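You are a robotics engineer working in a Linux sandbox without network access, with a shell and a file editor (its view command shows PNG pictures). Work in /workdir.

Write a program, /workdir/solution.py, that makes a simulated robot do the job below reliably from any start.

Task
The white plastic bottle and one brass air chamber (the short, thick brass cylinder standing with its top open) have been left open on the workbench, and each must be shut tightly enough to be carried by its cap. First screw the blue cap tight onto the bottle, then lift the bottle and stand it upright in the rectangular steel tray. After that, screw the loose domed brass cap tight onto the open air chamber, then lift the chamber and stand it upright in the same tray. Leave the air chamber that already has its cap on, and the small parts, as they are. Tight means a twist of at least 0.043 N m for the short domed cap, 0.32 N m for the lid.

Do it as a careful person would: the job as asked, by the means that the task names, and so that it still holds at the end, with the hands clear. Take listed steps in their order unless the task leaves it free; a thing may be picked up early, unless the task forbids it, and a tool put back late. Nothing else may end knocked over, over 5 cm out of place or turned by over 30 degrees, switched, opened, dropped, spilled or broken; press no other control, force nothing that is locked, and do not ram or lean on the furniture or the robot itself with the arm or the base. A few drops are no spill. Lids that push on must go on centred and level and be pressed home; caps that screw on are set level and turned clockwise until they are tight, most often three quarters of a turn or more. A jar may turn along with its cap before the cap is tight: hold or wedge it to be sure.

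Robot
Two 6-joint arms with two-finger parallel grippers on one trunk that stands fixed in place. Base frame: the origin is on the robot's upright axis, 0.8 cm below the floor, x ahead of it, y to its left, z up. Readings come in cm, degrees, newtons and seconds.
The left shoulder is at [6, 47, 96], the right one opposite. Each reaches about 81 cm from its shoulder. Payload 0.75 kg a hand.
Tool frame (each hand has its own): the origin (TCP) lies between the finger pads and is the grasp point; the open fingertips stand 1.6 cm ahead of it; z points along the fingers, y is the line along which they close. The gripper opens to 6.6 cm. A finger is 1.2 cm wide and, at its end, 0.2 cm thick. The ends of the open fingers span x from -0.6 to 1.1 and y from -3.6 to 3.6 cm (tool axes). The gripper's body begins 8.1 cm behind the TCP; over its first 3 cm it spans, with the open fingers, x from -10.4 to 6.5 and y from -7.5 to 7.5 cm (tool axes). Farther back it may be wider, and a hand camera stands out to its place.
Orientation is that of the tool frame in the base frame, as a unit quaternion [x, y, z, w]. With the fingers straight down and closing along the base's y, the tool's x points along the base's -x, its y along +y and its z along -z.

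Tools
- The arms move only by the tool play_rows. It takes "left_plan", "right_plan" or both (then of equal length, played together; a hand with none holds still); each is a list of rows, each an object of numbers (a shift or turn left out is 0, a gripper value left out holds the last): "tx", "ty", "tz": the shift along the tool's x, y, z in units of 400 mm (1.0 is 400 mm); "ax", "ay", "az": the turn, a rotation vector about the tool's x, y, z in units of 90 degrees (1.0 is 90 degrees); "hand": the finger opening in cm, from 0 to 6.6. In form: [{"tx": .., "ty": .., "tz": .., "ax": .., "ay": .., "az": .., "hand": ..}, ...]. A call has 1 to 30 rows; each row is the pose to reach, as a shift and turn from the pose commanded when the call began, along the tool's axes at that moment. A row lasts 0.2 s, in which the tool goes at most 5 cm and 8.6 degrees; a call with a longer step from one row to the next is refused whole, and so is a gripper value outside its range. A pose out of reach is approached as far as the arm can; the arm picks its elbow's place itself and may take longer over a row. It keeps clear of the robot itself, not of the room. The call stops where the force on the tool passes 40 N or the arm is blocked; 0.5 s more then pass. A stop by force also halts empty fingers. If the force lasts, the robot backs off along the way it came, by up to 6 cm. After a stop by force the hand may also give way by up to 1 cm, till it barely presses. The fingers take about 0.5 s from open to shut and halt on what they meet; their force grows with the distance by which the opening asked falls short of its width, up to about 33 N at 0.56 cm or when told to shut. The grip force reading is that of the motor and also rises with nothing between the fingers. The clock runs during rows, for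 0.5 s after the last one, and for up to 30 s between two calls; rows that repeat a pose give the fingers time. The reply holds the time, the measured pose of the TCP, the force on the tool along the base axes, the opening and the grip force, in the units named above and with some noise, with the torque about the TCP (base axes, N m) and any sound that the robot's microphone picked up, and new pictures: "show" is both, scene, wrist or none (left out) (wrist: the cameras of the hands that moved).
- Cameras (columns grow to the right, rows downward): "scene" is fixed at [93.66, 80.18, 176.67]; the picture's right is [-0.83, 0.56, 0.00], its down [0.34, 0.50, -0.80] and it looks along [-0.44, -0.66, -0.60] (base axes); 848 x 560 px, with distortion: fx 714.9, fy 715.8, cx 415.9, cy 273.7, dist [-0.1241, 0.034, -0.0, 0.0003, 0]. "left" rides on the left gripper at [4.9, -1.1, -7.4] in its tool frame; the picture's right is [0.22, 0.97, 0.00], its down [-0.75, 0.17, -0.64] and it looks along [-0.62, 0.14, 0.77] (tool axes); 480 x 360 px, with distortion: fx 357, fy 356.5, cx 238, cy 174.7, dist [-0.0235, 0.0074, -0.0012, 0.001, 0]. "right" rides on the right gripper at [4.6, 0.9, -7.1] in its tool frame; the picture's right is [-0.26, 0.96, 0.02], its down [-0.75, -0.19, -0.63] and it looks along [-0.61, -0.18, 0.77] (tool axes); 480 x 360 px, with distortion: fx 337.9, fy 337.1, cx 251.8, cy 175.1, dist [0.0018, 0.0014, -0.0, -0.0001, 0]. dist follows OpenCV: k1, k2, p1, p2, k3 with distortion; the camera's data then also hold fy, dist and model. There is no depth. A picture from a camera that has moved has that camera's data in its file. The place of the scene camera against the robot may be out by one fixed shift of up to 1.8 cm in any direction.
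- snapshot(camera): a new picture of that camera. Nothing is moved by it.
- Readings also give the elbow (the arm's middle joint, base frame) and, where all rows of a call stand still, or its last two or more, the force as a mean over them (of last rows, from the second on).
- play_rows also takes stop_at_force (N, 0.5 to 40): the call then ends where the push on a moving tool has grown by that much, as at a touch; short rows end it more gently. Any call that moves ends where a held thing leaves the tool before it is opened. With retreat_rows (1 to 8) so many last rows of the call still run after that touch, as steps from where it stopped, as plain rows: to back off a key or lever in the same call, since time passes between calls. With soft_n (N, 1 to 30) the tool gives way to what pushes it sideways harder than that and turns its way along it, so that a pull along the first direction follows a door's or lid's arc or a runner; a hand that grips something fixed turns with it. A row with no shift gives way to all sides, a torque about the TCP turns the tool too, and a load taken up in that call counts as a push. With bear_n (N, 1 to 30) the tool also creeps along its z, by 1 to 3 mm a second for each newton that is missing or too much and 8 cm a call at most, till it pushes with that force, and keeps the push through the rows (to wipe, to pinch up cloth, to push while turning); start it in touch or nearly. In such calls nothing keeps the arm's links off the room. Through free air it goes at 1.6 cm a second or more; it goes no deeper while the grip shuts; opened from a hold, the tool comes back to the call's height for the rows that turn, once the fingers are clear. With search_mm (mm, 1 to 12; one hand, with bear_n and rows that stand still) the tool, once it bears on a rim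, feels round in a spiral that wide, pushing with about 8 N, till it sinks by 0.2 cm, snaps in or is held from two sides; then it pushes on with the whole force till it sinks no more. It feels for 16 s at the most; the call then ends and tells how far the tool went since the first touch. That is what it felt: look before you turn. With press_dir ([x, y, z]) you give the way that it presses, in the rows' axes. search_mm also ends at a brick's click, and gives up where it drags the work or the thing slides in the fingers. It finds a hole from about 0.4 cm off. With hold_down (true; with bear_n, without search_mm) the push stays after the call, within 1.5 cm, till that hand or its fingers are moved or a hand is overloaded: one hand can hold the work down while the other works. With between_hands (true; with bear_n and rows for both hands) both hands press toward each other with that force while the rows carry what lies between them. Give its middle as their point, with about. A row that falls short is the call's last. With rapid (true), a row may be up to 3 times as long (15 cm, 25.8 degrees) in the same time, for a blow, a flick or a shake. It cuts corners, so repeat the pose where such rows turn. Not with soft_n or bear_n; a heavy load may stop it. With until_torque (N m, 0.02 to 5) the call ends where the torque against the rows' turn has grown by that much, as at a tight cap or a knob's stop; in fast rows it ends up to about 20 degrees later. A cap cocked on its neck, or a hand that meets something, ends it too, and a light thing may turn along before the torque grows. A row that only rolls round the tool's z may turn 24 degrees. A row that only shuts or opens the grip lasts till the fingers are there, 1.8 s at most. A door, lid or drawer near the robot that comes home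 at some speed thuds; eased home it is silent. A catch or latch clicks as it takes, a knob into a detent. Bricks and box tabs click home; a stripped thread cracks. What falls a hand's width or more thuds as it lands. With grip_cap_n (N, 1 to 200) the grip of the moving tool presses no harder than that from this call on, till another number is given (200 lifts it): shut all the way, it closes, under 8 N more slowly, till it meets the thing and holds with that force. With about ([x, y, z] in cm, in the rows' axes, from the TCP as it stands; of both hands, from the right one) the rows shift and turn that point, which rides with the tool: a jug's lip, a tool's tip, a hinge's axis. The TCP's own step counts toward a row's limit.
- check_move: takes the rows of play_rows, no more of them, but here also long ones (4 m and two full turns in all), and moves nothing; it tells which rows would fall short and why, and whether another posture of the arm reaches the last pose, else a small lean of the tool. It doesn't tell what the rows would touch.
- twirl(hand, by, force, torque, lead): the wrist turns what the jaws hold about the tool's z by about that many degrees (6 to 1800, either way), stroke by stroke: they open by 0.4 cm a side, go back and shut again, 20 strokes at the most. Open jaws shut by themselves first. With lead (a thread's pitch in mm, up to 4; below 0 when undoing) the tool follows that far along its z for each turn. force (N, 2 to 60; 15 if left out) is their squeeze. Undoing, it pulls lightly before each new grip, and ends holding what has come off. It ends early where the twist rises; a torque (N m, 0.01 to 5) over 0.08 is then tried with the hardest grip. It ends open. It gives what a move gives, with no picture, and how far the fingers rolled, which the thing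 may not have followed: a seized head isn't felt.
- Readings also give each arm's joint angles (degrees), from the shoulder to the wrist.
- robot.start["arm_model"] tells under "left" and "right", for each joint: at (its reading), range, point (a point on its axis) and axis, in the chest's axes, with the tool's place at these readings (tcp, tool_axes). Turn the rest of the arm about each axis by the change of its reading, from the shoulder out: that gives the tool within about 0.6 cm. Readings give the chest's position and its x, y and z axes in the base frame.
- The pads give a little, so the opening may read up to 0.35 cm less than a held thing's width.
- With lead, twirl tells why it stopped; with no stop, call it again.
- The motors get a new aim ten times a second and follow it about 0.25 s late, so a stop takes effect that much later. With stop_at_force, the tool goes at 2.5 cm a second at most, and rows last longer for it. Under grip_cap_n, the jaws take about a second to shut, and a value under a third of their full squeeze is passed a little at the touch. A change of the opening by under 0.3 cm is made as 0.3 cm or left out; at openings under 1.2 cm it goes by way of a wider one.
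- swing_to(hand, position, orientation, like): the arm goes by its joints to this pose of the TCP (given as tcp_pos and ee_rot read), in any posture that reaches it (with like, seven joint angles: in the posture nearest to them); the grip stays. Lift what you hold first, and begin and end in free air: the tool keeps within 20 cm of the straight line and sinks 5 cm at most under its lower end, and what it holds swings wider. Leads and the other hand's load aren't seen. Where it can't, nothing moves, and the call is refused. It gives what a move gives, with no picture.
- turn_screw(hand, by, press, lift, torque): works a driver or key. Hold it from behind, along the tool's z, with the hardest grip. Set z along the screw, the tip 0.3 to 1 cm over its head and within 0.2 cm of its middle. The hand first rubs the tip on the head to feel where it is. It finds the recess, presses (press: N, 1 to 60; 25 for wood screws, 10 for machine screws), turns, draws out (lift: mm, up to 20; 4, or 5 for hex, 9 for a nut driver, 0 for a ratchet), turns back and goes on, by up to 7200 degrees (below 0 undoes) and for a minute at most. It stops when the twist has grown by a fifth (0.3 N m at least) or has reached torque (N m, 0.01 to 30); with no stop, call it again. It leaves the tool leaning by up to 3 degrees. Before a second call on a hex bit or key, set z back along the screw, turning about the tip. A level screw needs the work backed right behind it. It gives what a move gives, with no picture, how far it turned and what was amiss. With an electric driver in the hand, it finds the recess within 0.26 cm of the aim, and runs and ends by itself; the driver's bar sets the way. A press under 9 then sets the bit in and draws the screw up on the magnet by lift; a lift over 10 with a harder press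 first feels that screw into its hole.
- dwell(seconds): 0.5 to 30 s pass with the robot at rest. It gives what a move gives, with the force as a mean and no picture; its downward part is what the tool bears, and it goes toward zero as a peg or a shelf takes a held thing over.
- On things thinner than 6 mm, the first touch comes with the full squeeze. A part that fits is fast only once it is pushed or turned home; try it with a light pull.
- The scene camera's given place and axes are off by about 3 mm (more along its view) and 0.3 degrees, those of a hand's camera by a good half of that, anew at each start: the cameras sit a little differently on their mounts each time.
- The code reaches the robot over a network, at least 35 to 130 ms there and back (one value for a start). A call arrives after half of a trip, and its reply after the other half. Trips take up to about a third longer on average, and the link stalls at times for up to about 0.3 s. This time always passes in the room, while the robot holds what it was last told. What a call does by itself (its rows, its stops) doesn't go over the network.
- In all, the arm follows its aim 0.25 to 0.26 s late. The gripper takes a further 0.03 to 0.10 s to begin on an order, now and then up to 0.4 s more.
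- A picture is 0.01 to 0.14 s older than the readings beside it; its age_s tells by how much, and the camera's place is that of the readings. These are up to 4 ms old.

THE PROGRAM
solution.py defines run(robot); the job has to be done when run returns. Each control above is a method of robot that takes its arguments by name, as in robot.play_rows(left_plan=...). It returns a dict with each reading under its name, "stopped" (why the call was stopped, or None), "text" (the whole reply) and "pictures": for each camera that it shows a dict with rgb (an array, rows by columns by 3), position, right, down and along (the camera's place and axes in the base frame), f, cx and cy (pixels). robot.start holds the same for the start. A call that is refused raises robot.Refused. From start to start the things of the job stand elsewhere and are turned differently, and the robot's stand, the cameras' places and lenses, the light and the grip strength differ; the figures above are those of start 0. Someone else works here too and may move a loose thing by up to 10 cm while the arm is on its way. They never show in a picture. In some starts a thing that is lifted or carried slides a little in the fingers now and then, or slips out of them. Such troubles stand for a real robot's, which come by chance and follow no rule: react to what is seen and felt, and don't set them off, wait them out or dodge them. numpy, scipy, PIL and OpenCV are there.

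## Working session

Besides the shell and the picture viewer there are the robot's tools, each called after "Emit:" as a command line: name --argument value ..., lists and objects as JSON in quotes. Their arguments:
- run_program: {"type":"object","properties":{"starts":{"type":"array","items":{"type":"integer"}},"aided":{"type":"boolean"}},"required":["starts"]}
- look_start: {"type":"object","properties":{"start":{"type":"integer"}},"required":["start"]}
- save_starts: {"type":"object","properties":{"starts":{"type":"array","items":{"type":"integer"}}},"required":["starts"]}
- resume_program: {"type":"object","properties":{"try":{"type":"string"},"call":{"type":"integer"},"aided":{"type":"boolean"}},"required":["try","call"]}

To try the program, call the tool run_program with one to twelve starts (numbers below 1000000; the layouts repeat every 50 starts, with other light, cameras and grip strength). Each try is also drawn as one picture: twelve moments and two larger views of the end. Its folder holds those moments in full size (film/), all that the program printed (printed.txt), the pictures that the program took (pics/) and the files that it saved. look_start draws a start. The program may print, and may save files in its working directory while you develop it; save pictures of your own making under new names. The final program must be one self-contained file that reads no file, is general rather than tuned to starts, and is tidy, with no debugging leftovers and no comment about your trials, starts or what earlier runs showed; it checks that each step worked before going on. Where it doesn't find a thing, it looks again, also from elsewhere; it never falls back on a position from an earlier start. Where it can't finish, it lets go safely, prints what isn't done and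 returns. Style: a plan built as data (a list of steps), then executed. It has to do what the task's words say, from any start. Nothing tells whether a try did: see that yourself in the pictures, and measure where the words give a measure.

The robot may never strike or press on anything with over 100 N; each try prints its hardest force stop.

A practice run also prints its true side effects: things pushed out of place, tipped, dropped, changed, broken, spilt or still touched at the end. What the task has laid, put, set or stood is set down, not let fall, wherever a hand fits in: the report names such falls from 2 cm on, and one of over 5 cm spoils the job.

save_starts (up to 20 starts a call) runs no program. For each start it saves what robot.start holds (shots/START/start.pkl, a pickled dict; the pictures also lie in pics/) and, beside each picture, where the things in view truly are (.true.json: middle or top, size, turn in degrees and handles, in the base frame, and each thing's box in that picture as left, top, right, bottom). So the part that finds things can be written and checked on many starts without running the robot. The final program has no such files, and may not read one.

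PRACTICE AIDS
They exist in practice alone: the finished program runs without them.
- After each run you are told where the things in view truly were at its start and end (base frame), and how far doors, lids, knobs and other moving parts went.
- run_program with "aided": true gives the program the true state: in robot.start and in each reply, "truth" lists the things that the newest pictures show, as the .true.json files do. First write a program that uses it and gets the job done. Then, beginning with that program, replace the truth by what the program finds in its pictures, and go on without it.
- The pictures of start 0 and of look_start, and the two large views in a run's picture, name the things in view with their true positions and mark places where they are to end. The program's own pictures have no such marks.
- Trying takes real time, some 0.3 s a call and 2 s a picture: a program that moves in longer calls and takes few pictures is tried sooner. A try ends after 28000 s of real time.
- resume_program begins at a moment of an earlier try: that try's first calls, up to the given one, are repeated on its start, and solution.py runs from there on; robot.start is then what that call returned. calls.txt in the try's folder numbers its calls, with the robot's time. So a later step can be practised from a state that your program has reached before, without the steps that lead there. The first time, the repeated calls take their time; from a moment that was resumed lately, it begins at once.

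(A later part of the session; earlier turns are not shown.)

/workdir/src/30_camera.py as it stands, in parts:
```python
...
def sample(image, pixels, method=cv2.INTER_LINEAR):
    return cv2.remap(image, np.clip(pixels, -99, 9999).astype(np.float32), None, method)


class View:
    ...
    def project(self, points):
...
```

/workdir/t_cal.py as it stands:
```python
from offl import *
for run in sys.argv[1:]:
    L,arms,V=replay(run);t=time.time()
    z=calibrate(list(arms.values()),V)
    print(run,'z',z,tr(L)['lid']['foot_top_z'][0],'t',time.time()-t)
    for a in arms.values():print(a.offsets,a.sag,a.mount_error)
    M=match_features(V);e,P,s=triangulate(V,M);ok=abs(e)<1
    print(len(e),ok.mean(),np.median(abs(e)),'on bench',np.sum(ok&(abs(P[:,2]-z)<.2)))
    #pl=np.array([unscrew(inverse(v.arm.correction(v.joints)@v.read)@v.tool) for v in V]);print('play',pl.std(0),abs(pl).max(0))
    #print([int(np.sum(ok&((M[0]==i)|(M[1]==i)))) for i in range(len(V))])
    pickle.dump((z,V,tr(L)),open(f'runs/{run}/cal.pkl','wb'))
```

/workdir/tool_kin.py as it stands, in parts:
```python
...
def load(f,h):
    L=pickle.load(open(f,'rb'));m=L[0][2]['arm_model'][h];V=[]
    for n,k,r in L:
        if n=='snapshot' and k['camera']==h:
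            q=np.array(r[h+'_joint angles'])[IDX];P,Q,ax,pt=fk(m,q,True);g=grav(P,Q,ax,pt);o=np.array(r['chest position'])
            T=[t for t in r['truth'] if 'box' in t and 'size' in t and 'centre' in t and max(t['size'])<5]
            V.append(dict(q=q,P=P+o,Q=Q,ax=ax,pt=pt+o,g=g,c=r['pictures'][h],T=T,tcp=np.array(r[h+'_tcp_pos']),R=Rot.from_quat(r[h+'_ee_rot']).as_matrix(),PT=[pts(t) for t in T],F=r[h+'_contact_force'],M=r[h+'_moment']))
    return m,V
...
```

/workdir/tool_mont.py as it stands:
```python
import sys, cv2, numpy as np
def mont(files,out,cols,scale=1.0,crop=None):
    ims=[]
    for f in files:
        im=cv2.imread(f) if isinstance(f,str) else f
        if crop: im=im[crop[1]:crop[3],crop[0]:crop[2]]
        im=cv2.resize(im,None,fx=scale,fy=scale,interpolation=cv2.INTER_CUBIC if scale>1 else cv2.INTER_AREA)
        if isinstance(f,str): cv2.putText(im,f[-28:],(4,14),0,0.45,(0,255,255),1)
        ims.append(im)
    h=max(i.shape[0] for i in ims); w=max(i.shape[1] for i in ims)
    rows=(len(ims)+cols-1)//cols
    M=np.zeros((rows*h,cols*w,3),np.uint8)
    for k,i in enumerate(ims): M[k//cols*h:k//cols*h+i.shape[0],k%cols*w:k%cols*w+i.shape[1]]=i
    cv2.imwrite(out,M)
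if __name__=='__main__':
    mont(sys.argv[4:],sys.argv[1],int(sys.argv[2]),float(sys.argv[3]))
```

Emit:
run_program --starts '[1,4,6,8,10,14,17,20,22,23,26,35]' --aided true

```text
start 1: the program ran to its end; ended at 61 s after 52 calls; force stops 0; side effects: none; picture: runs/014_start1/film.png
truly, at the start (base frame, cm): bottle of cleaning concentrate middle [42.9, 3.8, 95.7], turned 105.0 degrees; parts tray top [41.4, -24.3, 87.7], turned 64.0 degrees; air chamber middle [45.7, 16.4, 89.4], turned 136.0 degrees; lid middle [39.6, 11.0, 88.1], turned -85.0 degrees; short domed cap middle [41.3, 26.2, 89.2], turned -85.0 degrees; steel parts tray middle [41.4, -24.3, 88.4], turned 64.0 degrees; threaded pipe nipple middle [56.3, 12.2, 87.9], turned -72.0 degrees; threaded pipe nipple middle [56.9, 11.0, 87.9], turned -72.0 degrees; threaded pipe nipple middle [57.6, 9.9, 87.9], turned -72.0 degrees; threaded pipe nipple middle [58.0, 8.6, 87.9], turned -76.0 degrees; threaded pipe nipple middle [59.5, 3.6, 87.9], turned -75.0 degrees; threaded pipe nipple middle [59.2, 4.8, 87.9], turned -75.0 degrees; threaded pipe nipple middle [58.2, 7.2, 87.9], turned -76.0 degrees; threaded pipe nipple middle [58.9, 6.1, 87.9], turned -75.0 degrees; threaded pipe nipple middle [60.4, 2.5, 87.9], turned -75.0 degrees; threaded pipe nipple middle [60.3, 14.2, 87.9], turned -68.0 degrees
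truly, at the end (base frame, cm): bottle of cleaning concentrate middle [42.9, 3.8, 95.7], turned 105.0 degrees; parts tray top [41.4, -24.3, 87.7], turned 64.0 degrees; air chamber middle [45.7, 16.4, 89.4], turned 136.0 degrees; short domed cap middle [41.3, 26.2, 89.2], turned -85.0 degrees; steel parts tray middle [41.4, -24.3, 88.4], turned 64.0 degrees; parts scale tare button middle [28.0, 69.7, 89.2], slid to -0.0 (shut 0.0, open 0.2); wire basket middle [55.5, 50.5, 91.9], turned -85.0 degrees; lid middle [39.6, 11.0, 88.1], turned -85.0 degrees
truly, parts that move: parts scale tare button slides from 0 (shut) to 2 (open) mm: -0 at the start, -0 to -0 on the way, -0 at the end; cleaner timer turns from 0 (shut) to 270 (open) degrees: 0 at the start, 0 to 0 on the way, 0 at the end; clamp ram slides from 0 (shut) to 32 (open) mm: 0 at the start, 0 to 0 on the way, 0 at the end; clamp lever turns from 0 (shut) to 90 (open) degrees: 0 at the start, 0 to 0 on the way, 0 at the end; sealing pad slides from 0 (shut) to 13 (open) mm: -0 at the start, -0 to -0 on the way, -0 at the end; vent button slides from 0 (shut) to 4 (open) mm: -0 at the start, -0 to -0 on the way, -0 at the end
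87.3248340022316 [87.3, 88.9]

start 4: the program ran to its end; ended at 57 s after 52 calls; force stops 0; side effects: none; picture: runs/014_start4/film.png
truly, at the start (base frame, cm): bottle of cleaning concentrate middle [44.5, -0.5, 97.1], turned -125.0 degrees; parts tray top [38.4, -19.9, 89.1], turned 38.0 degrees; air chamber middle [42.0, 14.9, 90.8], turned 69.0 degrees; lid middle [36.8, 7.0, 89.5], turned -85.0 degrees; short domed cap middle [38.4, 22.2, 90.7], turned -85.0 degrees; steel parts tray middle [38.4, -19.9, 89.8], turned 38.0 degrees; threaded pipe nipple middle [53.5, 8.3, 89.3], turned -71.0 degrees; threaded pipe nipple middle [54.1, 7.1, 89.3], turned -72.0 degrees; threaded pipe nipple middle [54.8, 6.0, 89.3], turned -72.0 degrees; threaded pipe nipple middle [55.2, 4.7, 89.3], turned -75.0 degrees; threaded pipe nipple middle [55.4, 3.3, 89.3], turned -76.0 degrees; threaded pipe nipple middle [56.7, -0.3, 89.3], turned -74.0 degrees; threaded pipe nipple middle [56.4, 0.9, 89.3], turned -75.0 degrees; threaded pipe nipple middle [56.1, 2.2, 89.3], turned -74.0 degrees; threaded pipe nipple middle [57.5, 10.3, 89.3], turned -67.0 degrees; knurled ring nut middle [58.4, -8.0, 89.1], turned -49.0 degrees
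truly, at the end (base frame, cm): bottle of cleaning concentrate middle [44.5, -0.5, 97.1], turned -125.0 degrees; parts tray top [38.4, -19.9, 89.1], turned 38.0 degrees; air chamber middle [42.0, 14.9, 90.8], turned 69.0 degrees; short domed cap middle [38.4, 22.2, 90.7], turned -85.0 degrees; steel parts tray middle [38.4, -19.9, 89.8], turned 38.0 degrees; wire basket middle [52.5, 46.6, 93.3], turned -85.0 degrees; parts scale middle [32.9, 71.9, 89.6], turned -85.0 degrees; clamp ram middle [63.5, -43.8, 105.7], slid to 0.0 (shut 0.0, open 3.2); clamp lever middle [65.3, -41.4, 109.7], turned to 0.0 degrees (shut 0.0, open 90.0)
truly, parts that move: clamp ram slides from 0 (shut) to 32 (open) mm: 0 at the start, 0 to 0 on the way, 0 at the end; clamp lever turns from 0 (shut) to 90 (open) degrees: 0 at the start, 0 to 0 on the way, 0 at the end; sealing pad slides from 0 (shut) to 13 (open) mm: -0 at the start, -0 to -0 on the way, -0 at the end; hand pump slides from 0 (shut) to 40 (open) mm: -0 at the start, -0 to -0 on the way, -0 at the end; vent button slides from 0 (shut) to 4 (open) mm: -0 at the start, -0 to -0 on the way, -0 at the end
88.65141804452108 [88.7, 90.3]

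start 6: the program ran to its end; ended at 57 s after 52 calls; force stops 0; side effects: none; picture: runs/014_start6/film.png
truly, at the start (base frame, cm): bottle of cleaning concentrate middle [38.0, -9.6, 96.4], turned -167.0 degrees; parts tray top [50.2, -13.3, 88.4], turned 82.0 degrees; air chamber middle [50.9, 20.6, 90.1], turned 101.0 degrees; lid middle [42.8, 10.7, 88.8], turned -94.0 degrees; short domed cap middle [47.0, 25.4, 90.0], turned -94.0 degrees; steel parts tray middle [50.2, -13.3, 89.1], turned 82.0 degrees; threaded pipe nipple middle [59.6, 9.2, 88.7], turned -81.0 degrees; threaded pipe nipple middle [60.0, 7.9, 88.7], turned -81.0 degrees; threaded pipe nipple middle [60.5, 6.7, 88.7], turned -81.0 degrees; threaded pipe nipple middle [60.7, 5.3, 88.7], turned -85.0 degrees; threaded pipe nipple middle [60.6, 4.0, 88.7], turned -85.0 degrees; threaded pipe nipple middle [61.1, 2.8, 88.7], turned -84.0 degrees; threaded pipe nipple middle [61.2, 1.5, 88.7], turned -85.0 degrees; knurled ring nut middle [61.0, -5.6, 88.4], turned -76.0 degrees; threaded pipe nipple middle [61.3, 0.2, 88.7], turned -84.0 degrees
truly, at the end (base frame, cm): bottle of cleaning concentrate middle [38.0, -9.6, 96.4], turned -167.0 degrees; parts tray top [50.2, -13.3, 88.4], turned 82.0 degrees; air chamber middle [50.9, 20.6, 90.1], turned 101.0 degrees; short domed cap middle [47.0, 25.4, 90.0], turned -94.0 degrees; clamp ram middle [60.7, -43.8, 105.0], slid to 0.0 (shut 0.0, open 3.2); clamp lever middle [62.9, -41.8, 109.1], turned to 0.0 degrees (shut 0.0, open 90.0); hand pump middle [59.0, -53.7, 100.4], slid to -0.0 (shut 0.0, open 4.0); parts scale tare button middle [40.8, 70.5, 89.9], slid to -0.0 (shut 0.0, open 0.2); sealing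 pad middle [60.7, -43.8, 98.3], slid to -0.0 (shut 0.0, open 1.3)
truly, parts that move: parts scale tare button slides from 0 (shut) to 2 (open) mm: -0 at the start, -0 to -0 on the way, -0 at the end; clamp lever turns from 0 (shut) to 90 (open) degrees: 0 at the start, 0 to 0 on the way, 0 at the end; cleaner timer turns from 0 (shut) to 270 (open) degrees: 0 at the start, 0 to 0 on the way, 0 at the end; clamp ram slides from 0 (shut) to 32 (open) mm: 0 at the start, 0 to 0 on the way, 0 at the end; sealing pad slides from 0 (shut) to 13 (open) mm: -0 at the start, -0 to -0 on the way, -0 at the end; hand pump slides from 0 (shut) to 40 (open) mm: -0 at the start, -0 to -0 on the way, -0 at the end; vent button slides from 0 (shut) to 4 (open) mm: -0 at the start, -0 to -0 on the way, -0 at the end
88.00501627913533 [88.0, 89.6]

start 8: the program ran to its end; ended at 57 s after 52 calls; force stops 0; side effects: none; picture: runs/014_start8/film.png
truly, at the start (base frame, cm): bottle of cleaning concentrate middle [33.9, -11.8, 97.3], turned 68.0 degrees; parts tray top [37.5, -33.6, 89.3], turned -34.0 degrees; air chamber middle [45.9, 17.5, 91.0], turned -110.0 degrees; steel parts tray middle [37.5, -33.6, 90.0], turned -34.0 degrees; parts scale tare button middle [35.6, 68.5, 90.8], slid to -0.0 (shut 0.0, open 0.2); short domed cap middle [42.4, 23.5, 90.8], turned -94.0 degrees; lid middle [38.5, 8.7, 89.7], turned -94.0 degrees; knurled ring nut middle [55.5, -7.0, 89.3], turned -45.0 degrees; clamp lever middle [59.3, -43.5, 109.9], turned to 0.0 degrees (shut 0.0, open 90.0); wire basket middle [60.0, 45.4, 93.5], turned -94.0 degrees; clamp ram middle [57.1, -45.6, 105.9], slid to 0.0 (shut 0.0, open 3.2); parts scale middle [44.5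, 73.4, 89.8], turned -94.0 degrees; short burner tube middle [60.1, -16.8, 89.5], turned 78.0 degrees; burner tube middle [60.6, -15.4, 89.5], turned 71.0 degrees; threaded pipe nipple middle [57.8, -2.8, 89.5], turned -83.0 degrees; burner tube middle [61.4, -13.9, 89.5], turned -98.0 degrees
truly, at the end (base frame, cm): bottle of cleaning concentrate middle [33.9, -11.8, 97.3], turned 68.0 degrees; parts tray top [37.5, -33.6, 89.3], turned -34.0 degrees; air chamber middle [45.9, 17.5, 91.0], turned -110.0 degrees; steel parts tray middle [37.5, -33.6, 90.0], turned -34.0 degrees; clamp ram middle [57.1, -45.6, 105.9], slid to 0.0 (shut 0.0, open 3.2); short domed cap middle [42.4, 23.5, 90.8], turned -94.0 degrees; clamp lever middle [59.3, -43.5, 109.9], turned to 0.0 degrees (shut 0.0, open 90.0); hand pump middle [55.5, -55.5, 101.2], slid to -0.0 (shut 0.0, open 4.0); sealing pad middle [57.1, -45.6, 99.2], slid to -0.0 (shut 0.0, open 1.3); vent button middle [54.8, -51.0, 92.1], slid to -0.0 (shut 0.0, open 0.4); lid of the wax tin middle [50.0, -64.2, 90.8], turned -94.0 degrees
truly, parts that move: parts scale tare button slides from 0 (shut) to 2 (open) mm: -0 at the start, -0 to -0 on the way, -0 at the end; clamp lever turns from 0 (shut) to 90 (open) degrees: 0 at the start, 0 to 0 on the way, 0 at the end; clamp ram slides from 0 (shut) to 32 (open) mm: 0 at the start, 0 to 0 on the way, 0 at the end; hand pump slides from 0 (shut) to 40 (open) mm: -0 at the start, -0 to -0 on the way, -0 at the end; sealing pad slides from 0 (shut) to 13 (open) mm: -0 at the start, -0 to -0 on the way, -0 at the end; vent button slides from 0 (shut) to 4 (open) mm: -0 at the start, -0 to -0 on the way, -0 at the end; cleaner timer turns from 0 (shut) to 270 (open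) degrees: 0 at the start, 0 to 0 on the way, 0 at the end
89.08569198072934 [88.9, 90.5]

start 10: the program ran to its end; ended at 57 s after 52 calls; force stops 0; side effects: none; picture: runs/014_start10/film.png
truly, at the start (base frame, cm): bottle of cleaning concentrate middle [42.6, -1.6, 95.4], turned -165.0 degrees; parts tray top [47.8, -29.9, 87.4], turned 111.0 degrees; air chamber middle [55.1, 15.1, 89.1], turned -8.0 degrees; lid middle [44.3, 7.8, 87.8], turned -86.0 degrees; short domed cap middle [46.3, 23.0, 89.0], turned -86.0 degrees; steel parts tray middle [47.8, -29.9, 88.1], turned 111.0 degrees; threaded pipe nipple middle [61.0, 8.7, 87.7], turned -73.0 degrees; threaded pipe nipple middle [61.6, 7.5, 87.7], turned -73.0 degrees; threaded pipe nipple middle [62.3, 6.4, 87.7], turned -73.0 degrees; threaded pipe nipple middle [62.7, 5.0, 87.7], turned -77.0 degrees; threaded pipe nipple middle [62.9, 3.7, 87.7], turned -77.0 degrees
truly, at the end (base frame, cm): bottle of cleaning concentrate middle [42.6, -1.6, 95.4], turned -165.0 degrees; parts tray top [47.8, -29.9, 87.4], turned 111.0 degrees; air chamber middle [55.1, 15.1, 89.1], turned -8.0 degrees; steel parts tray middle [47.8, -29.9, 88.1], turned 111.0 degrees; short domed cap middle [46.3, 23.0, 89.0], turned -86.0 degrees
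truly, parts that move: cleaner timer turns from 0 (shut) to 270 (open) degrees: 0 at the start, 0 to 0 on the way, 0 at the end; clamp ram slides from 0 (shut) to 32 (open) mm: 0 at the start, 0 to 0 on the way, 0 at the end; clamp lever turns from 0 (shut) to 90 (open) degrees: 0 at the start, 0 to 0 on the way, 0 at the end; sealing pad slides from 0 (shut) to 13 (open) mm: -0 at the start, -0 to -0 on the way, -0 at the end; vent button slides from 0 (shut) to 4 (open) mm: -0 at the start, -0 to -0 on the way, -0 at the end
86.80576116849288 [87.0, 88.6]

start 14: the program ran to its end; ended at 56 s after 52 calls; force stops 0; side effects: none; picture: runs/014_start14/film.png
truly, at the start (base frame, cm): bottle of cleaning concentrate middle [33.1, 12.7, 97.4], turned 6.0 degrees; parts tray top [47.9, -13.4, 89.4], turned -105.0 degrees; air chamber middle [47.6, 16.8, 91.1], turned -65.0 degrees; hand pump middle [54.7, -50.2, 101.3], slid to -0.0 (shut 0.0, open 4.0); clamp ram middle [56.8, -40.4, 106.0], slid to 0.0 (shut 0.0, open 3.2); clamp lever middle [59.1, -38.4, 110.0], turned to 0.0 degrees (shut 0.0, open 90.0); short domed cap middle [45.6, 29.3, 91.0], turned -96.0 degrees; sealing pad middle [56.8, -40.4, 99.3], slid to -0.0 (shut 0.0, open 1.3); lid of the wax tin middle [48.7, -58.6, 90.9], turned -96.0 degrees; lid middle [40.9, 14.7, 89.8], turned -96.0 degrees; vent button middle [54.2, -45.6, 92.2], slid to -0.0 (shut 0.0, open 0.4); tin of wax middle [48.7, -58.6, 90.1], turned -96.0 degrees; gauge needle middle [61.7, -48.8, 99.3], turned to -0.0 degrees (shut 0.0, open 275.0); brass wire wheel middle [62.6, -69.2, 102.5], turned to 0.0 degrees (shut 0.0, open 360.0); threaded pipe nipple middle [57.6, 12.6, 89.6], turned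 -83.0 degrees; brass tube brush middle [33.8, -83.9, 89.7], turned -104.0 degrees
truly, at the end (base frame, cm): bottle of cleaning concentrate middle [33.1, 12.7, 97.4], turned 6.0 degrees; parts tray top [47.9, -13.4, 89.4], turned -105.0 degrees; air chamber middle [47.6, 16.8, 91.1], turned -65.0 degrees; clamp ram middle [56.8, -40.4, 106.0], slid to 0.0 (shut 0.0, open 3.2); short domed cap middle [45.6, 29.3, 91.0], turned -96.0 degrees; hand pump middle [54.7, -50.2, 101.3], slid to -0.0 (shut 0.0, open 4.0); clamp lever middle [59.1, -38.4, 110.0], turned to 0.0 degrees (shut 0.0, open 90.0); sealing pad middle [56.8, -40.4, 99.3], slid to -0.0 (shut 0.0, open 1.3); lid of the wax tin middle [48.7, -58.6, 90.9], turned -96.0 degrees; vent button middle [54.2, -45.6, 92.2], slid to -0.0 (shut 0.0, open 0.4); tin of wax middle [48.7, -58.6, 90.1], turned -96.0 degrees; lid middle [40.9, 14.7, 89.8], turned -96.0 degrees; gauge needle middle [61.7, -48.8, 99.3], turned to -0.0 degrees (shut 0.0, open 275.0)
truly, parts that move: hand pump slides from 0 (shut) to 40 (open) mm: -0 at the start, -0 to -0 on the way, -0 at the end; clamp ram slides from 0 (shut) to 32 (open) mm: 0 at the start, 0 to 0 on the way, 0 at the end; clamp lever turns from 0 (shut) to 90 (open) degrees: 0 at the start, 0 to 0 on the way, 0 at the end; sealing pad slides from 0 (shut) to 13 (open) mm: -0 at the start, -0 to -0 on the way, -0 at the end; vent button slides from 0 (shut) to 4 (open) mm: -0 at the start, -0 to -0 on the way, -0 at the end; gauge needle turns from 0 (shut) to 275 (open) degrees: -0 at the start, -0 to -0 on the way, -0 at the end; brass wire wheel turns from 0 (shut) to 360 (open) degrees: 0 at the start, 0 to 0 on the way, 0 at the end; cleaner timer turns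 from 0 (shut) to 270 (open) degrees: 0 at the start, 0 to 0 on the way, 0 at the end
88.83793574510358 [89.0, 90.6]

start 17: the program ran to its end; ended at 56 s after 52 calls; force stops 0; side effects: none; picture: runs/014_start17/film.png
truly, at the start (base frame, cm): bottle of cleaning concentrate middle [29.4, -14.6, 96.4], turned -174.0 degrees; parts tray top [40.2, -30.3, 88.4], turned -132.0 degrees; air chamber middle [39.9, 11.3, 90.1], turned 105.0 degrees; steel parts tray middle [40.2, -30.3, 89.1], turned -132.0 degrees; parts scale tare button middle [32.0, 68.7, 89.9], slid to -0.0 (shut 0.0, open 0.2); short domed cap middle [39.0, 23.7, 90.0], turned -93.0 degrees; wire basket middle [56.6, 45.7, 92.6], turned -93.0 degrees; clamp lever middle [56.1, -43.1, 109.0], turned to 0.0 degrees (shut 0.0, open 90.0); clamp ram middle [54.0, -45.3, 105.0], slid to 0.0 (shut 0.0, open 3.2); parts scale middle [40.9, 73.7, 88.9], turned -93.0 degrees; short burner tube middle [56.9, -16.4, 88.6], turned 79.0 degrees; lid middle [35.1, 8.9, 88.8], turned -93.0 degrees; knurled ring nut middle [54.5, -7.4, 88.4], turned -41.0 degrees; burner tube middle [57.3, -15.0, 88.6], turned 71.0 degrees; sealing pad middle [54.0, -45.3, 98.3], slid to -0.0 (shut 0.0, open 1.3); burner tube middle [58.1, -13.5, 88.6], turned -98.0 degrees
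truly, at the end (base frame, cm): bottle of cleaning concentrate middle [29.4, -14.6, 96.4], turned -174.0 degrees; parts tray top [40.2, -30.3, 88.4], turned -132.0 degrees; air chamber middle [39.9, 11.3, 90.1], turned 105.0 degrees; clamp ram middle [54.0, -45.3, 105.0], slid to 0.0 (shut 0.0, open 3.2); clamp lever middle [56.1, -43.1, 109.0], turned to 0.0 degrees (shut 0.0, open 90.0); steel parts tray middle [40.2, -30.3, 89.1], turned -132.0 degrees; short domed cap middle [39.0, 23.7, 90.0], turned -93.0 degrees; hand pump middle [52.4, -55.2, 100.3], slid to -0.0 (shut 0.0, open 4.0); sealing pad middle [54.0, -45.3, 98.3], slid to -0.0 (shut 0.0, open 1.3); vent button middle [51.7, -50.6, 91.2], slid to -0.0 (shut 0.0, open 0.4); lid of the wax tin middle [46.9, -63.9, 90.0], turned -93.0 degrees; tin of wax middle [46.9, -63.9, 89.1], turned -93.0 degrees; gauge needle middle [59.3, -53.4, 98.3], turned to -0.0 degrees (shut 0.0, open 275.0); wire basket middle [56.6, 45.7, 92.6], turned -93.0 degrees
truly, parts that move: parts scale tare button slides from 0 (shut) to 2 (open) mm: -0 at the start, -0 to -0 on the way, -0 at the end; clamp lever turns from 0 (shut) to 90 (open) degrees: 0 at the start, 0 to 0 on the way, 0 at the end; clamp ram slides from 0 (shut) to 32 (open) mm: 0 at the start, 0 to 0 on the way, 0 at the end; sealing pad slides from 0 (shut) to 13 (open) mm: -0 at the start, -0 to -0 on the way, -0 at the end; hand pump slides from 0 (shut) to 40 (open) mm: -0 at the start, -0 to -0 on the way, -0 at the end; vent button slides from 0 (shut) to 4 (open) mm: -0 at the start, -0 to -0 on the way, -0 at the end; cleaner timer turns from 0 (shut) to 270 (open) degrees: 0 at the start, 0 to 0 on the way, 0 at the end; gauge needle turns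 from 0 (shut) to 275 (open) degrees: -0 at the start, -0 to -0 on the way, -0 at the end
88.06584183749474 [88.0, 89.6]

start 20: the program ran to its end; ended at 57 s after 52 calls; force stops 0; side effects: none; picture: runs/014_start20/film.png
truly, at the start (base frame, cm): bottle of cleaning concentrate middle [34.2, -12.3, 96.2], turned -109.0 degrees; parts tray top [42.3, -30.5, 88.2], turned -57.0 degrees; air chamber middle [54.6, 8.9, 89.9], turned 0.0 degrees; lid middle [43.3, 5.7, 88.6], turned -93.0 degrees; steel parts tray middle [42.3, -30.5, 88.9], turned -57.0 degrees; short domed cap middle [47.1, 20.5, 89.8], turned -93.0 degrees; knurled ring nut middle [60.7, -11.2, 88.2], turned -140.0 degrees; threaded pipe nipple middle [60.1, 4.5, 88.4], turned -80.0 degrees; threaded pipe nipple middle [60.5, 3.3, 88.4], turned -80.0 degrees; threaded pipe nipple middle [61.0, 2.1, 88.4], turned -80.0 degrees; threaded pipe nipple middle [62.0, -4.4, 88.4], turned -83.0 degrees; threaded pipe nipple middle [61.3, 0.7, 88.4], turned -84.0 degrees; threaded pipe nipple middle [62.7, -5.6, 88.4], turned -83.0 degrees; threaded pipe nipple middle [61.3, -0.6, 88.4], turned -84.0 degrees; threaded pipe nipple middle [61.9, -3.1, 88.4], turned -83.0 degrees; short burner tube middle [65.1, -19.6, 88.5], turned 79.0 degrees
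truly, at the end (base frame, cm): bottle of cleaning concentrate middle [34.2, -12.3, 96.2], turned -109.0 degrees; parts tray top [42.3, -30.5, 88.2], turned -57.0 degrees; air chamber middle [54.6, 8.9, 89.9], turned 0.0 degrees; steel parts tray middle [42.3, -30.5, 88.9], turned -57.0 degrees; short domed cap middle [47.1, 20.5, 89.8], turned -93.0 degrees; clamp ram middle [62.4, -48.4, 104.8], slid to 0.0 (shut 0.0, open 3.2); clamp lever middle [64.5, -46.3, 108.8], turned to 0.0 degrees (shut 0.0, open 90.0); sealing pad middle [62.4, -48.4, 98.1], slid to -0.0 (shut 0.0, open 1.3)
truly, parts that move: clamp ram slides from 0 (shut) to 32 (open) mm: 0 at the start, 0 to 0 on the way, 0 at the end; clamp lever turns from 0 (shut) to 90 (open) degrees: 0 at the start, 0 to 0 on the way, 0 at the end; sealing pad slides from 0 (shut) to 13 (open) mm: -0 at the start, -0 to -0 on the way, -0 at the end; hand pump slides from 0 (shut) to 40 (open) mm: -0 at the start, -0 to -0 on the way, -0 at the end; parts scale tare button slides from 0 (shut) to 2 (open) mm: -0 at the start, -0 to -0 on the way, -0 at the end; vent button slides from 0 (shut) to 4 (open) mm: -0 at the start, -0 to -0 on the way, -0 at the end
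87.51805963088485 [87.8, 89.4]

start 22: the program ran to its end; ended at 58 s after 52 calls; force stops 0; side effects: none; picture: runs/014_start22/film.png
truly, at the start (base frame, cm): bottle of cleaning concentrate middle [38.1, 1.6, 97.0], turned 52.0 degrees; parts tray top [48.2, -21.2, 89.0], turned -19.0 degrees; air chamber middle [50.9, 18.3, 90.7], turned -47.0 degrees; lid middle [38.7, 15.8, 89.4], turned -88.0 degrees; short domed cap middle [41.1, 30.9, 90.6], turned -88.0 degrees; steel parts tray middle [48.2, -21.2, 89.7], turned -19.0 degrees; threaded pipe nipple middle [55.5, 16.2, 89.3], turned -74.0 degrees; threaded pipe nipple middle [56.0, 15.0, 89.3], turned -75.0 degrees; threaded pipe nipple middle [56.7, 13.8, 89.3], turned -75.0 degrees; threaded pipe nipple middle [57.1, 12.5, 89.3], turned -78.0 degrees; threaded pipe nipple middle [57.2, 11.2, 89.3], turned -79.0 degrees; threaded pipe nipple middle [57.8, 10.0, 89.3], turned -77.0 degrees; threaded pipe nipple middle [59.6, 18.0, 89.3], turned -70.0 degrees; threaded pipe nipple middle [58.0, 8.7, 89.3], turned -78.0 degrees; knurled ring nut middle [58.7, 0.5, 89.0], turned -54.0 degrees; threaded pipe nipple middle [60.5, 16.7, 89.3], turned -78.0 degrees
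truly, at the end (base frame, cm): bottle of cleaning concentrate middle [38.1, 1.6, 97.0], turned 52.0 degrees; parts tray top [48.2, -21.2, 89.0], turned -19.0 degrees; air chamber middle [50.9, 18.3, 90.7], turned -47.0 degrees; short domed cap middle [41.1, 30.9, 90.6], turned -88.0 degrees; lid middle [38.7, 15.8, 89.4], turned -88.0 degrees; clamp ram middle [62.7, -36.4, 105.6], slid to 0.0 (shut 0.0, open 3.2); parts scale tare button middle [29.9, 75.0, 90.5], slid to -0.0 (shut 0.0, open 0.2); hand pump middle [62.1, -46.4, 101.0], slid to -0.0 (shut 0.0, open 4.0); steel parts tray middle [48.2, -21.2, 89.7], turned -19.0 degrees; clamp lever middle [64.6, -34.0, 109.7], turned to 0.0 degrees (shut 0.0, open 90.0); sealing pad middle [62.7, -36.4, 98.9], slid to -0.0 (shut 0.0, open 1.3)
truly, parts that move: clamp ram slides from 0 (shut) to 32 (open) mm: 0 at the start, 0 to 0 on the way, 0 at the end; clamp lever turns from 0 (shut) to 90 (open) degrees: 0 at the start, 0 to 0 on the way, 0 at the end; sealing pad slides from 0 (shut) to 13 (open) mm: -0 at the start, -0 to -0 on the way, -0 at the end; cleaner timer turns from 0 (shut) to 270 (open) degrees: 0 at the start, 0 to 0 on the way, 0 at the end; hand pump slides from 0 (shut) to 40 (open) mm: -0 at the start, -0 to -0 on the way, -0 at the end; vent button slides from 0 (shut) to 4 (open) mm: -0 at the start, -0 to -0 on the way, -0 at the end; parts scale tare button slides from 0 (shut) to 2 (open) mm: -0 at the start, -0 to -0 on the way, -0 at the end
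88.41870289056787 [88.6, 90.2]

start 23: the program ran to its end; ended at 61 s after 52 calls; force stops 0; side effects: none; picture: runs/014_start23/film.png
truly, at the start (base frame, cm): bottle of cleaning concentrate middle [25.0, 11.1, 96.3], turned -82.0 degrees; parts tray top [32.9, -7.0, 88.3], turned -132.0 degrees; air chamber middle [40.4, 14.5, 90.0], turned 145.0 degrees; short domed cap middle [37.0, 26.5, 89.9], turned -88.0 degrees; clamp ram middle [57.8, -41.0, 104.9], slid to 0.0 (shut 0.0, open 3.2); hand pump middle [57.0, -51.0, 100.2], slid to -0.0 (shut 0.0, open 4.0); clamp lever middle [59.7, -38.7, 108.9], turned to 0.0 degrees (shut 0.0, open 90.0); lid middle [34.4, 11.4, 88.7], turned -88.0 degrees; sealing pad middle [57.8, -41.0, 98.2], slid to -0.0 (shut 0.0, open 1.3); vent button middle [55.9, -46.6, 91.1], slid to -0.0 (shut 0.0, open 0.4); lid of the wax tin middle [52.3, -60.2, 89.8], turned -88.0 degrees; tin of wax middle [52.3, -60.2, 89.0], turned -88.0 degrees; threaded pipe nipple middle [51.2, 11.6, 88.5], turned -75.0 degrees; gauge needle middle [63.7, -48.6, 98.2], turned to -0.0 degrees (shut 0.0, open 275.0); threaded pipe nipple middle [51.7, 10.4, 88.5], turned -75.0 degrees; burner nozzle middle [57.7, 18.7, 89.6], turned -123.0 degrees
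truly, at the end (base frame, cm): bottle of cleaning concentrate middle [25.0, 11.1, 96.3], turned -82.0 degrees; parts tray top [32.9, -7.0, 88.3], turned -132.0 degrees; air chamber middle [40.4, 14.5, 90.0], turned 145.0 degrees; short domed cap middle [37.0, 26.5, 89.9], turned -88.0 degrees; clamp ram middle [57.8, -41.0, 104.9], slid to 0.0 (shut 0.0, open 3.2); clamp lever middle [59.7, -38.7, 108.9], turned to 0.0 degrees (shut 0.0, open 90.0); hand pump middle [57.0, -51.0, 100.2], slid to -0.0 (shut 0.0, open 4.0); sealing pad middle [57.8, -41.0, 98.2], slid to -0.0 (shut 0.0, open 1.3); wire basket middle [52.6, 49.9, 92.5], turned -88.0 degrees; vent button middle [55.9, -46.6, 91.1], slid to -0.0 (shut 0.0, open 0.4); lid middle [34.4, 11.4, 88.7], turned -88.0 degrees; lid of the wax tin middle [52.3, -60.2, 89.8], turned -88.0 degrees; tin of wax middle [52.3, -60.2, 89.0], turned -88.0 degrees
truly, parts that move: clamp ram slides from 0 (shut) to 32 (open) mm: 0 at the start, 0 to 0 on the way, 0 at the end; hand pump slides from 0 (shut) to 40 (open) mm: -0 at the start, -0 to -0 on the way, -0 at the end; clamp lever turns from 0 (shut) to 90 (open) degrees: 0 at the start, 0 to 0 on the way, 0 at the end; sealing pad slides from 0 (shut) to 13 (open) mm: -0 at the start, -0 to -0 on the way, -0 at the end; vent button slides from 0 (shut) to 4 (open) mm: -0 at the start, -0 to -0 on the way, -0 at the end; gauge needle turns from 0 (shut) to 275 (open) degrees: -0 at the start, -0 to -0 on the way, -0 at the end; cleaner timer turns from 0 (shut) to 270 (open) degrees: 0 at the start, 0 to 0 on the way, 0 at the end
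87.77412054502659 [87.9, 89.5]

start 26: the program ran to its end; ended at 57 s after 52 calls; force stops 0; side effects: none; picture: runs/014_start26/film.png
truly, at the start (base frame, cm): bottle of cleaning concentrate middle [26.9, 14.6, 96.2], turned 85.0 degrees; parts tray top [39.3, -19.1, 88.2], turned 15.0 degrees; air chamber middle [46.4, 27.2, 89.9], turned -32.0 degrees; clamp ram middle [54.1, -39.0, 104.8], slid to 0.0 (shut 0.0, open 3.2); hand pump middle [52.8, -48.9, 100.1], slid to -0.0 (shut 0.0, open 4.0); clamp lever middle [56.2, -36.8, 108.8], turned to 0.0 degrees (shut 0.0, open 90.0); lid middle [33.9, 14.8, 88.6], turned -92.0 degrees; short domed cap middle [37.4, 29.7, 89.7], turned -92.0 degrees; sealing pad middle [54.1, -39.0, 98.1], slid to -0.0 (shut 0.0, open 1.3); lid of the wax tin middle [47.4, -57.7, 89.7], turned -92.0 degrees; vent button middle [51.9, -44.4, 91.0], slid to -0.0 (shut 0.0, open 0.4); tin of wax middle [47.4, -57.7, 88.9], turned -92.0 degrees; gauge needle middle [59.6, -46.9, 98.0], turned to -0.0 degrees (shut 0.0, open 275.0); threaded pipe nipple middle [50.7, 13.9, 88.4], turned -79.0 degrees; threaded pipe nipple middle [51.2, 12.7, 88.4], turned -79.0 degrees; threaded pipe nipple middle [51.7, 11.6, 88.4], turned -79.0 degrees
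truly, at the end (base frame, cm): bottle of cleaning concentrate middle [26.9, 14.6, 96.2], turned 85.0 degrees; parts tray top [39.3, -19.1, 88.2], turned 15.0 degrees; air chamber middle [46.4, 27.2, 89.9], turned -32.0 degrees; short domed cap middle [37.4, 29.7, 89.7], turned -92.0 degrees; clamp ram middle [54.1, -39.0, 104.8], slid to 0.0 (shut 0.0, open 3.2); clamp lever middle [56.2, -36.8, 108.8], turned to 0.0 degrees (shut 0.0, open 90.0); hand pump middle [52.8, -48.9, 100.1], slid to -0.0 (shut 0.0, open 4.0); sealing pad middle [54.1, -39.0, 98.1], slid to -0.0 (shut 0.0, open 1.3); vent button middle [51.9, -44.4, 91.0], slid to -0.0 (shut 0.0, open 0.4); steel parts tray middle [39.3, -19.1, 88.9], turned 15.0 degrees; lid middle [33.9, 14.8, 88.6], turned -92.0 degrees; lid of the wax tin middle [47.4, -57.7, 89.7], turned -92.0 degrees; tin of wax middle [47.4, -57.7, 88.9], turned -92.0 degrees; parts scale tare button middle [29.4, 74.5, 89.7], slid to -0.0 (shut 0.0, open 0.2); gauge needle middle [59.6, -46.9, 98.0], turned to -0.0 degrees (shut 0.0, open 275.0); wire basket middle [54.5, 52.1, 92.4], turned -92.0 degrees
truly, parts that move: clamp ram slides from 0 (shut) to 32 (open) mm: 0 at the start, 0 to 0 on the way, 0 at the end; hand pump slides from 0 (shut) to 40 (open) mm: -0 at the start, -0 to -0 on the way, -0 at the end; clamp lever turns from 0 (shut) to 90 (open) degrees: 0 at the start, 0 to 0 on the way, 0 at the end; sealing pad slides from 0 (shut) to 13 (open) mm: -0 at the start, -0 to -0 on the way, -0 at the end; vent button slides from 0 (shut) to 4 (open) mm: -0 at the start, -0 to -0 on the way, -0 at the end; gauge needle turns from 0 (shut) to 275 (open) degrees: -0 at the start, -0 to -0 on the way, -0 at the end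; brass wire wheel turns from 0 (shut) to 360 (open) degrees: 0 at the start, 0 to 0 on the way, 0 at the end; parts scale tare button slides from 0 (shut) to 2 (open) mm: -0 at the start, -0 to -0 on the way, -0 at the end
87.70398214638271 [87.8, 89.4]

start 35: the program ran to its end; ended at 60 s after 52 calls; force stops 0; side effects: none; picture: runs/014_start35/film.png
truly, at the start (base frame, cm): bottle of cleaning concentrate middle [50.5, -3.1, 96.4], turned -173.0 degrees; parts tray top [47.0, -20.7, 88.4], turned -52.0 degrees; air chamber middle [52.6, 8.1, 90.1], turned -10.0 degrees; short domed cap middle [43.1, 19.0, 90.0], turned -84.0 degrees; lid middle [41.7, 3.8, 88.8], turned -84.0 degrees; steel parts tray middle [47.0, -20.7, 89.1], turned -52.0 degrees; threaded pipe nipple middle [58.4, 5.3, 88.6], turned -71.0 degrees; threaded pipe nipple middle [59.1, 4.1, 88.6], turned -71.0 degrees; threaded pipe nipple middle [59.8, 3.0, 88.6], turned -71.0 degrees; threaded pipe nipple middle [60.4, 0.4, 88.6], turned -75.0 degrees; threaded pipe nipple middle [60.2, 1.7, 88.6], turned -75.0 degrees; threaded pipe nipple middle [61.8, -3.2, 88.6], turned -73.0 degrees; threaded pipe nipple middle [61.5, -2.0, 88.6], turned -74.0 degrees; threaded pipe nipple middle [61.1, -0.7, 88.6], turned -73.0 degrees; knurled ring nut middle [62.8, -10.2, 88.4], turned -102.0 degrees; threaded pipe nipple middle [62.7, -4.3, 88.6], turned -74.0 degrees
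truly, at the end (base frame, cm): bottle of cleaning concentrate middle [50.5, -3.1, 96.4], turned -173.0 degrees; parts tray top [47.0, -20.7, 88.4], turned -52.0 degrees; air chamber middle [52.6, 8.1, 90.1], turned -10.0 degrees; short domed cap middle [43.1, 19.0, 90.0], turned -84.0 degrees; steel parts tray middle [47.0, -20.7, 89.1], turned -52.0 degrees; wire basket middle [56.9, 43.6, 92.6], turned -84.0 degrees
truly, parts that move: cleaner timer turns from 0 (shut) to 270 (open) degrees: 0 at the start, 0 to 0 on the way, 0 at the end; sealing pad slides from 0 (shut) to 13 (open) mm: -0 at the start, -0 to -0 on the way, -0 at the end; vent button slides from 0 (shut) to 4 (open) mm: -0 at the start, -0 to -0 on the way, -0 at the end
87.95966906438261 [88.0, 89.6]
```

```bash
cd /workdir && export OMP_NUM_THREADS=1 OPENBLAS_NUM_THREADS=1
(python3 t_cal.py 014_start{1,4,6,8,10,14} > v/c1.txt &  python3 t_cal.py 014_start{17,20,22,23,26,35} > v/c2.txt; wait); grep -h "on bench" v/c1.txt v/c2.txt | cut -c1-80
cat > t_sl.py <<'EOF'
from offl import *
ims=[]
for run in sys.argv[1:]:
    z,V,T=pickle.load(open(f'runs/{run}/cal.pkl','rb'));V=V[:20]
    g=np.stack(np.meshgrid(np.arange(10,72,.2),np.arange(-50,50,.2),indexing='ij'),-1)
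    for h in (0,):
        P=np.dstack([g,np.full(g.shape[:2],z+h)]).astype(np.float32);S=[]
        for v in V:
            u=v.project(P);m=sample(v.clear,u,cv2.INTER_NEAREST)>0;s=sample(v.smooth,u)
            if m.sum()<100:continue
            s=s/np.median(s[m])*80;s[~m]=np.nan;S.append(s)
        S=np.sort(S,0);n=(~np.isnan(S)).sum(0)
        ims.append(np.nan_to_num(np.take_along_axis(S,(n//2)[None],0)[0]).clip(0,255).astype(np.uint8)[::-1,::-1,::-1])
mont(ims,'v/a.png',3)
EOF
python3 t_sl.py 014_start{1,4,6,8,10,14,17,20,22,23,26,35}
```

```text
2852 0.6718092566619915 0.3509704302178005 on bench 424
2597 0.6896418944936465 0.3435650391817382 on bench 585
4024 0.7368290258449304 0.2755636705894844 on bench 1076
2845 0.6576449912126537 0.34338081995831193 on bench 666
3498 0.7089765580331618 0.31527643994291316 on bench 546
2586 0.6867749419953596 0.31566678492370503 on bench 456
2744 0.700801749271137 0.30444396452591704 on bench 742
3301 0.7073614056346562 0.3292373814295799 on bench 675
2878 0.6765114662960389 0.39602333985256677 on bench 324
2376 0.6477272727272727 0.42615575045599513 on bench 389
2623 0.6622188333968738 0.43499814961517214 on bench 313
2370 0.6839662447257384 0.3384093738419443 on bench 549
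```

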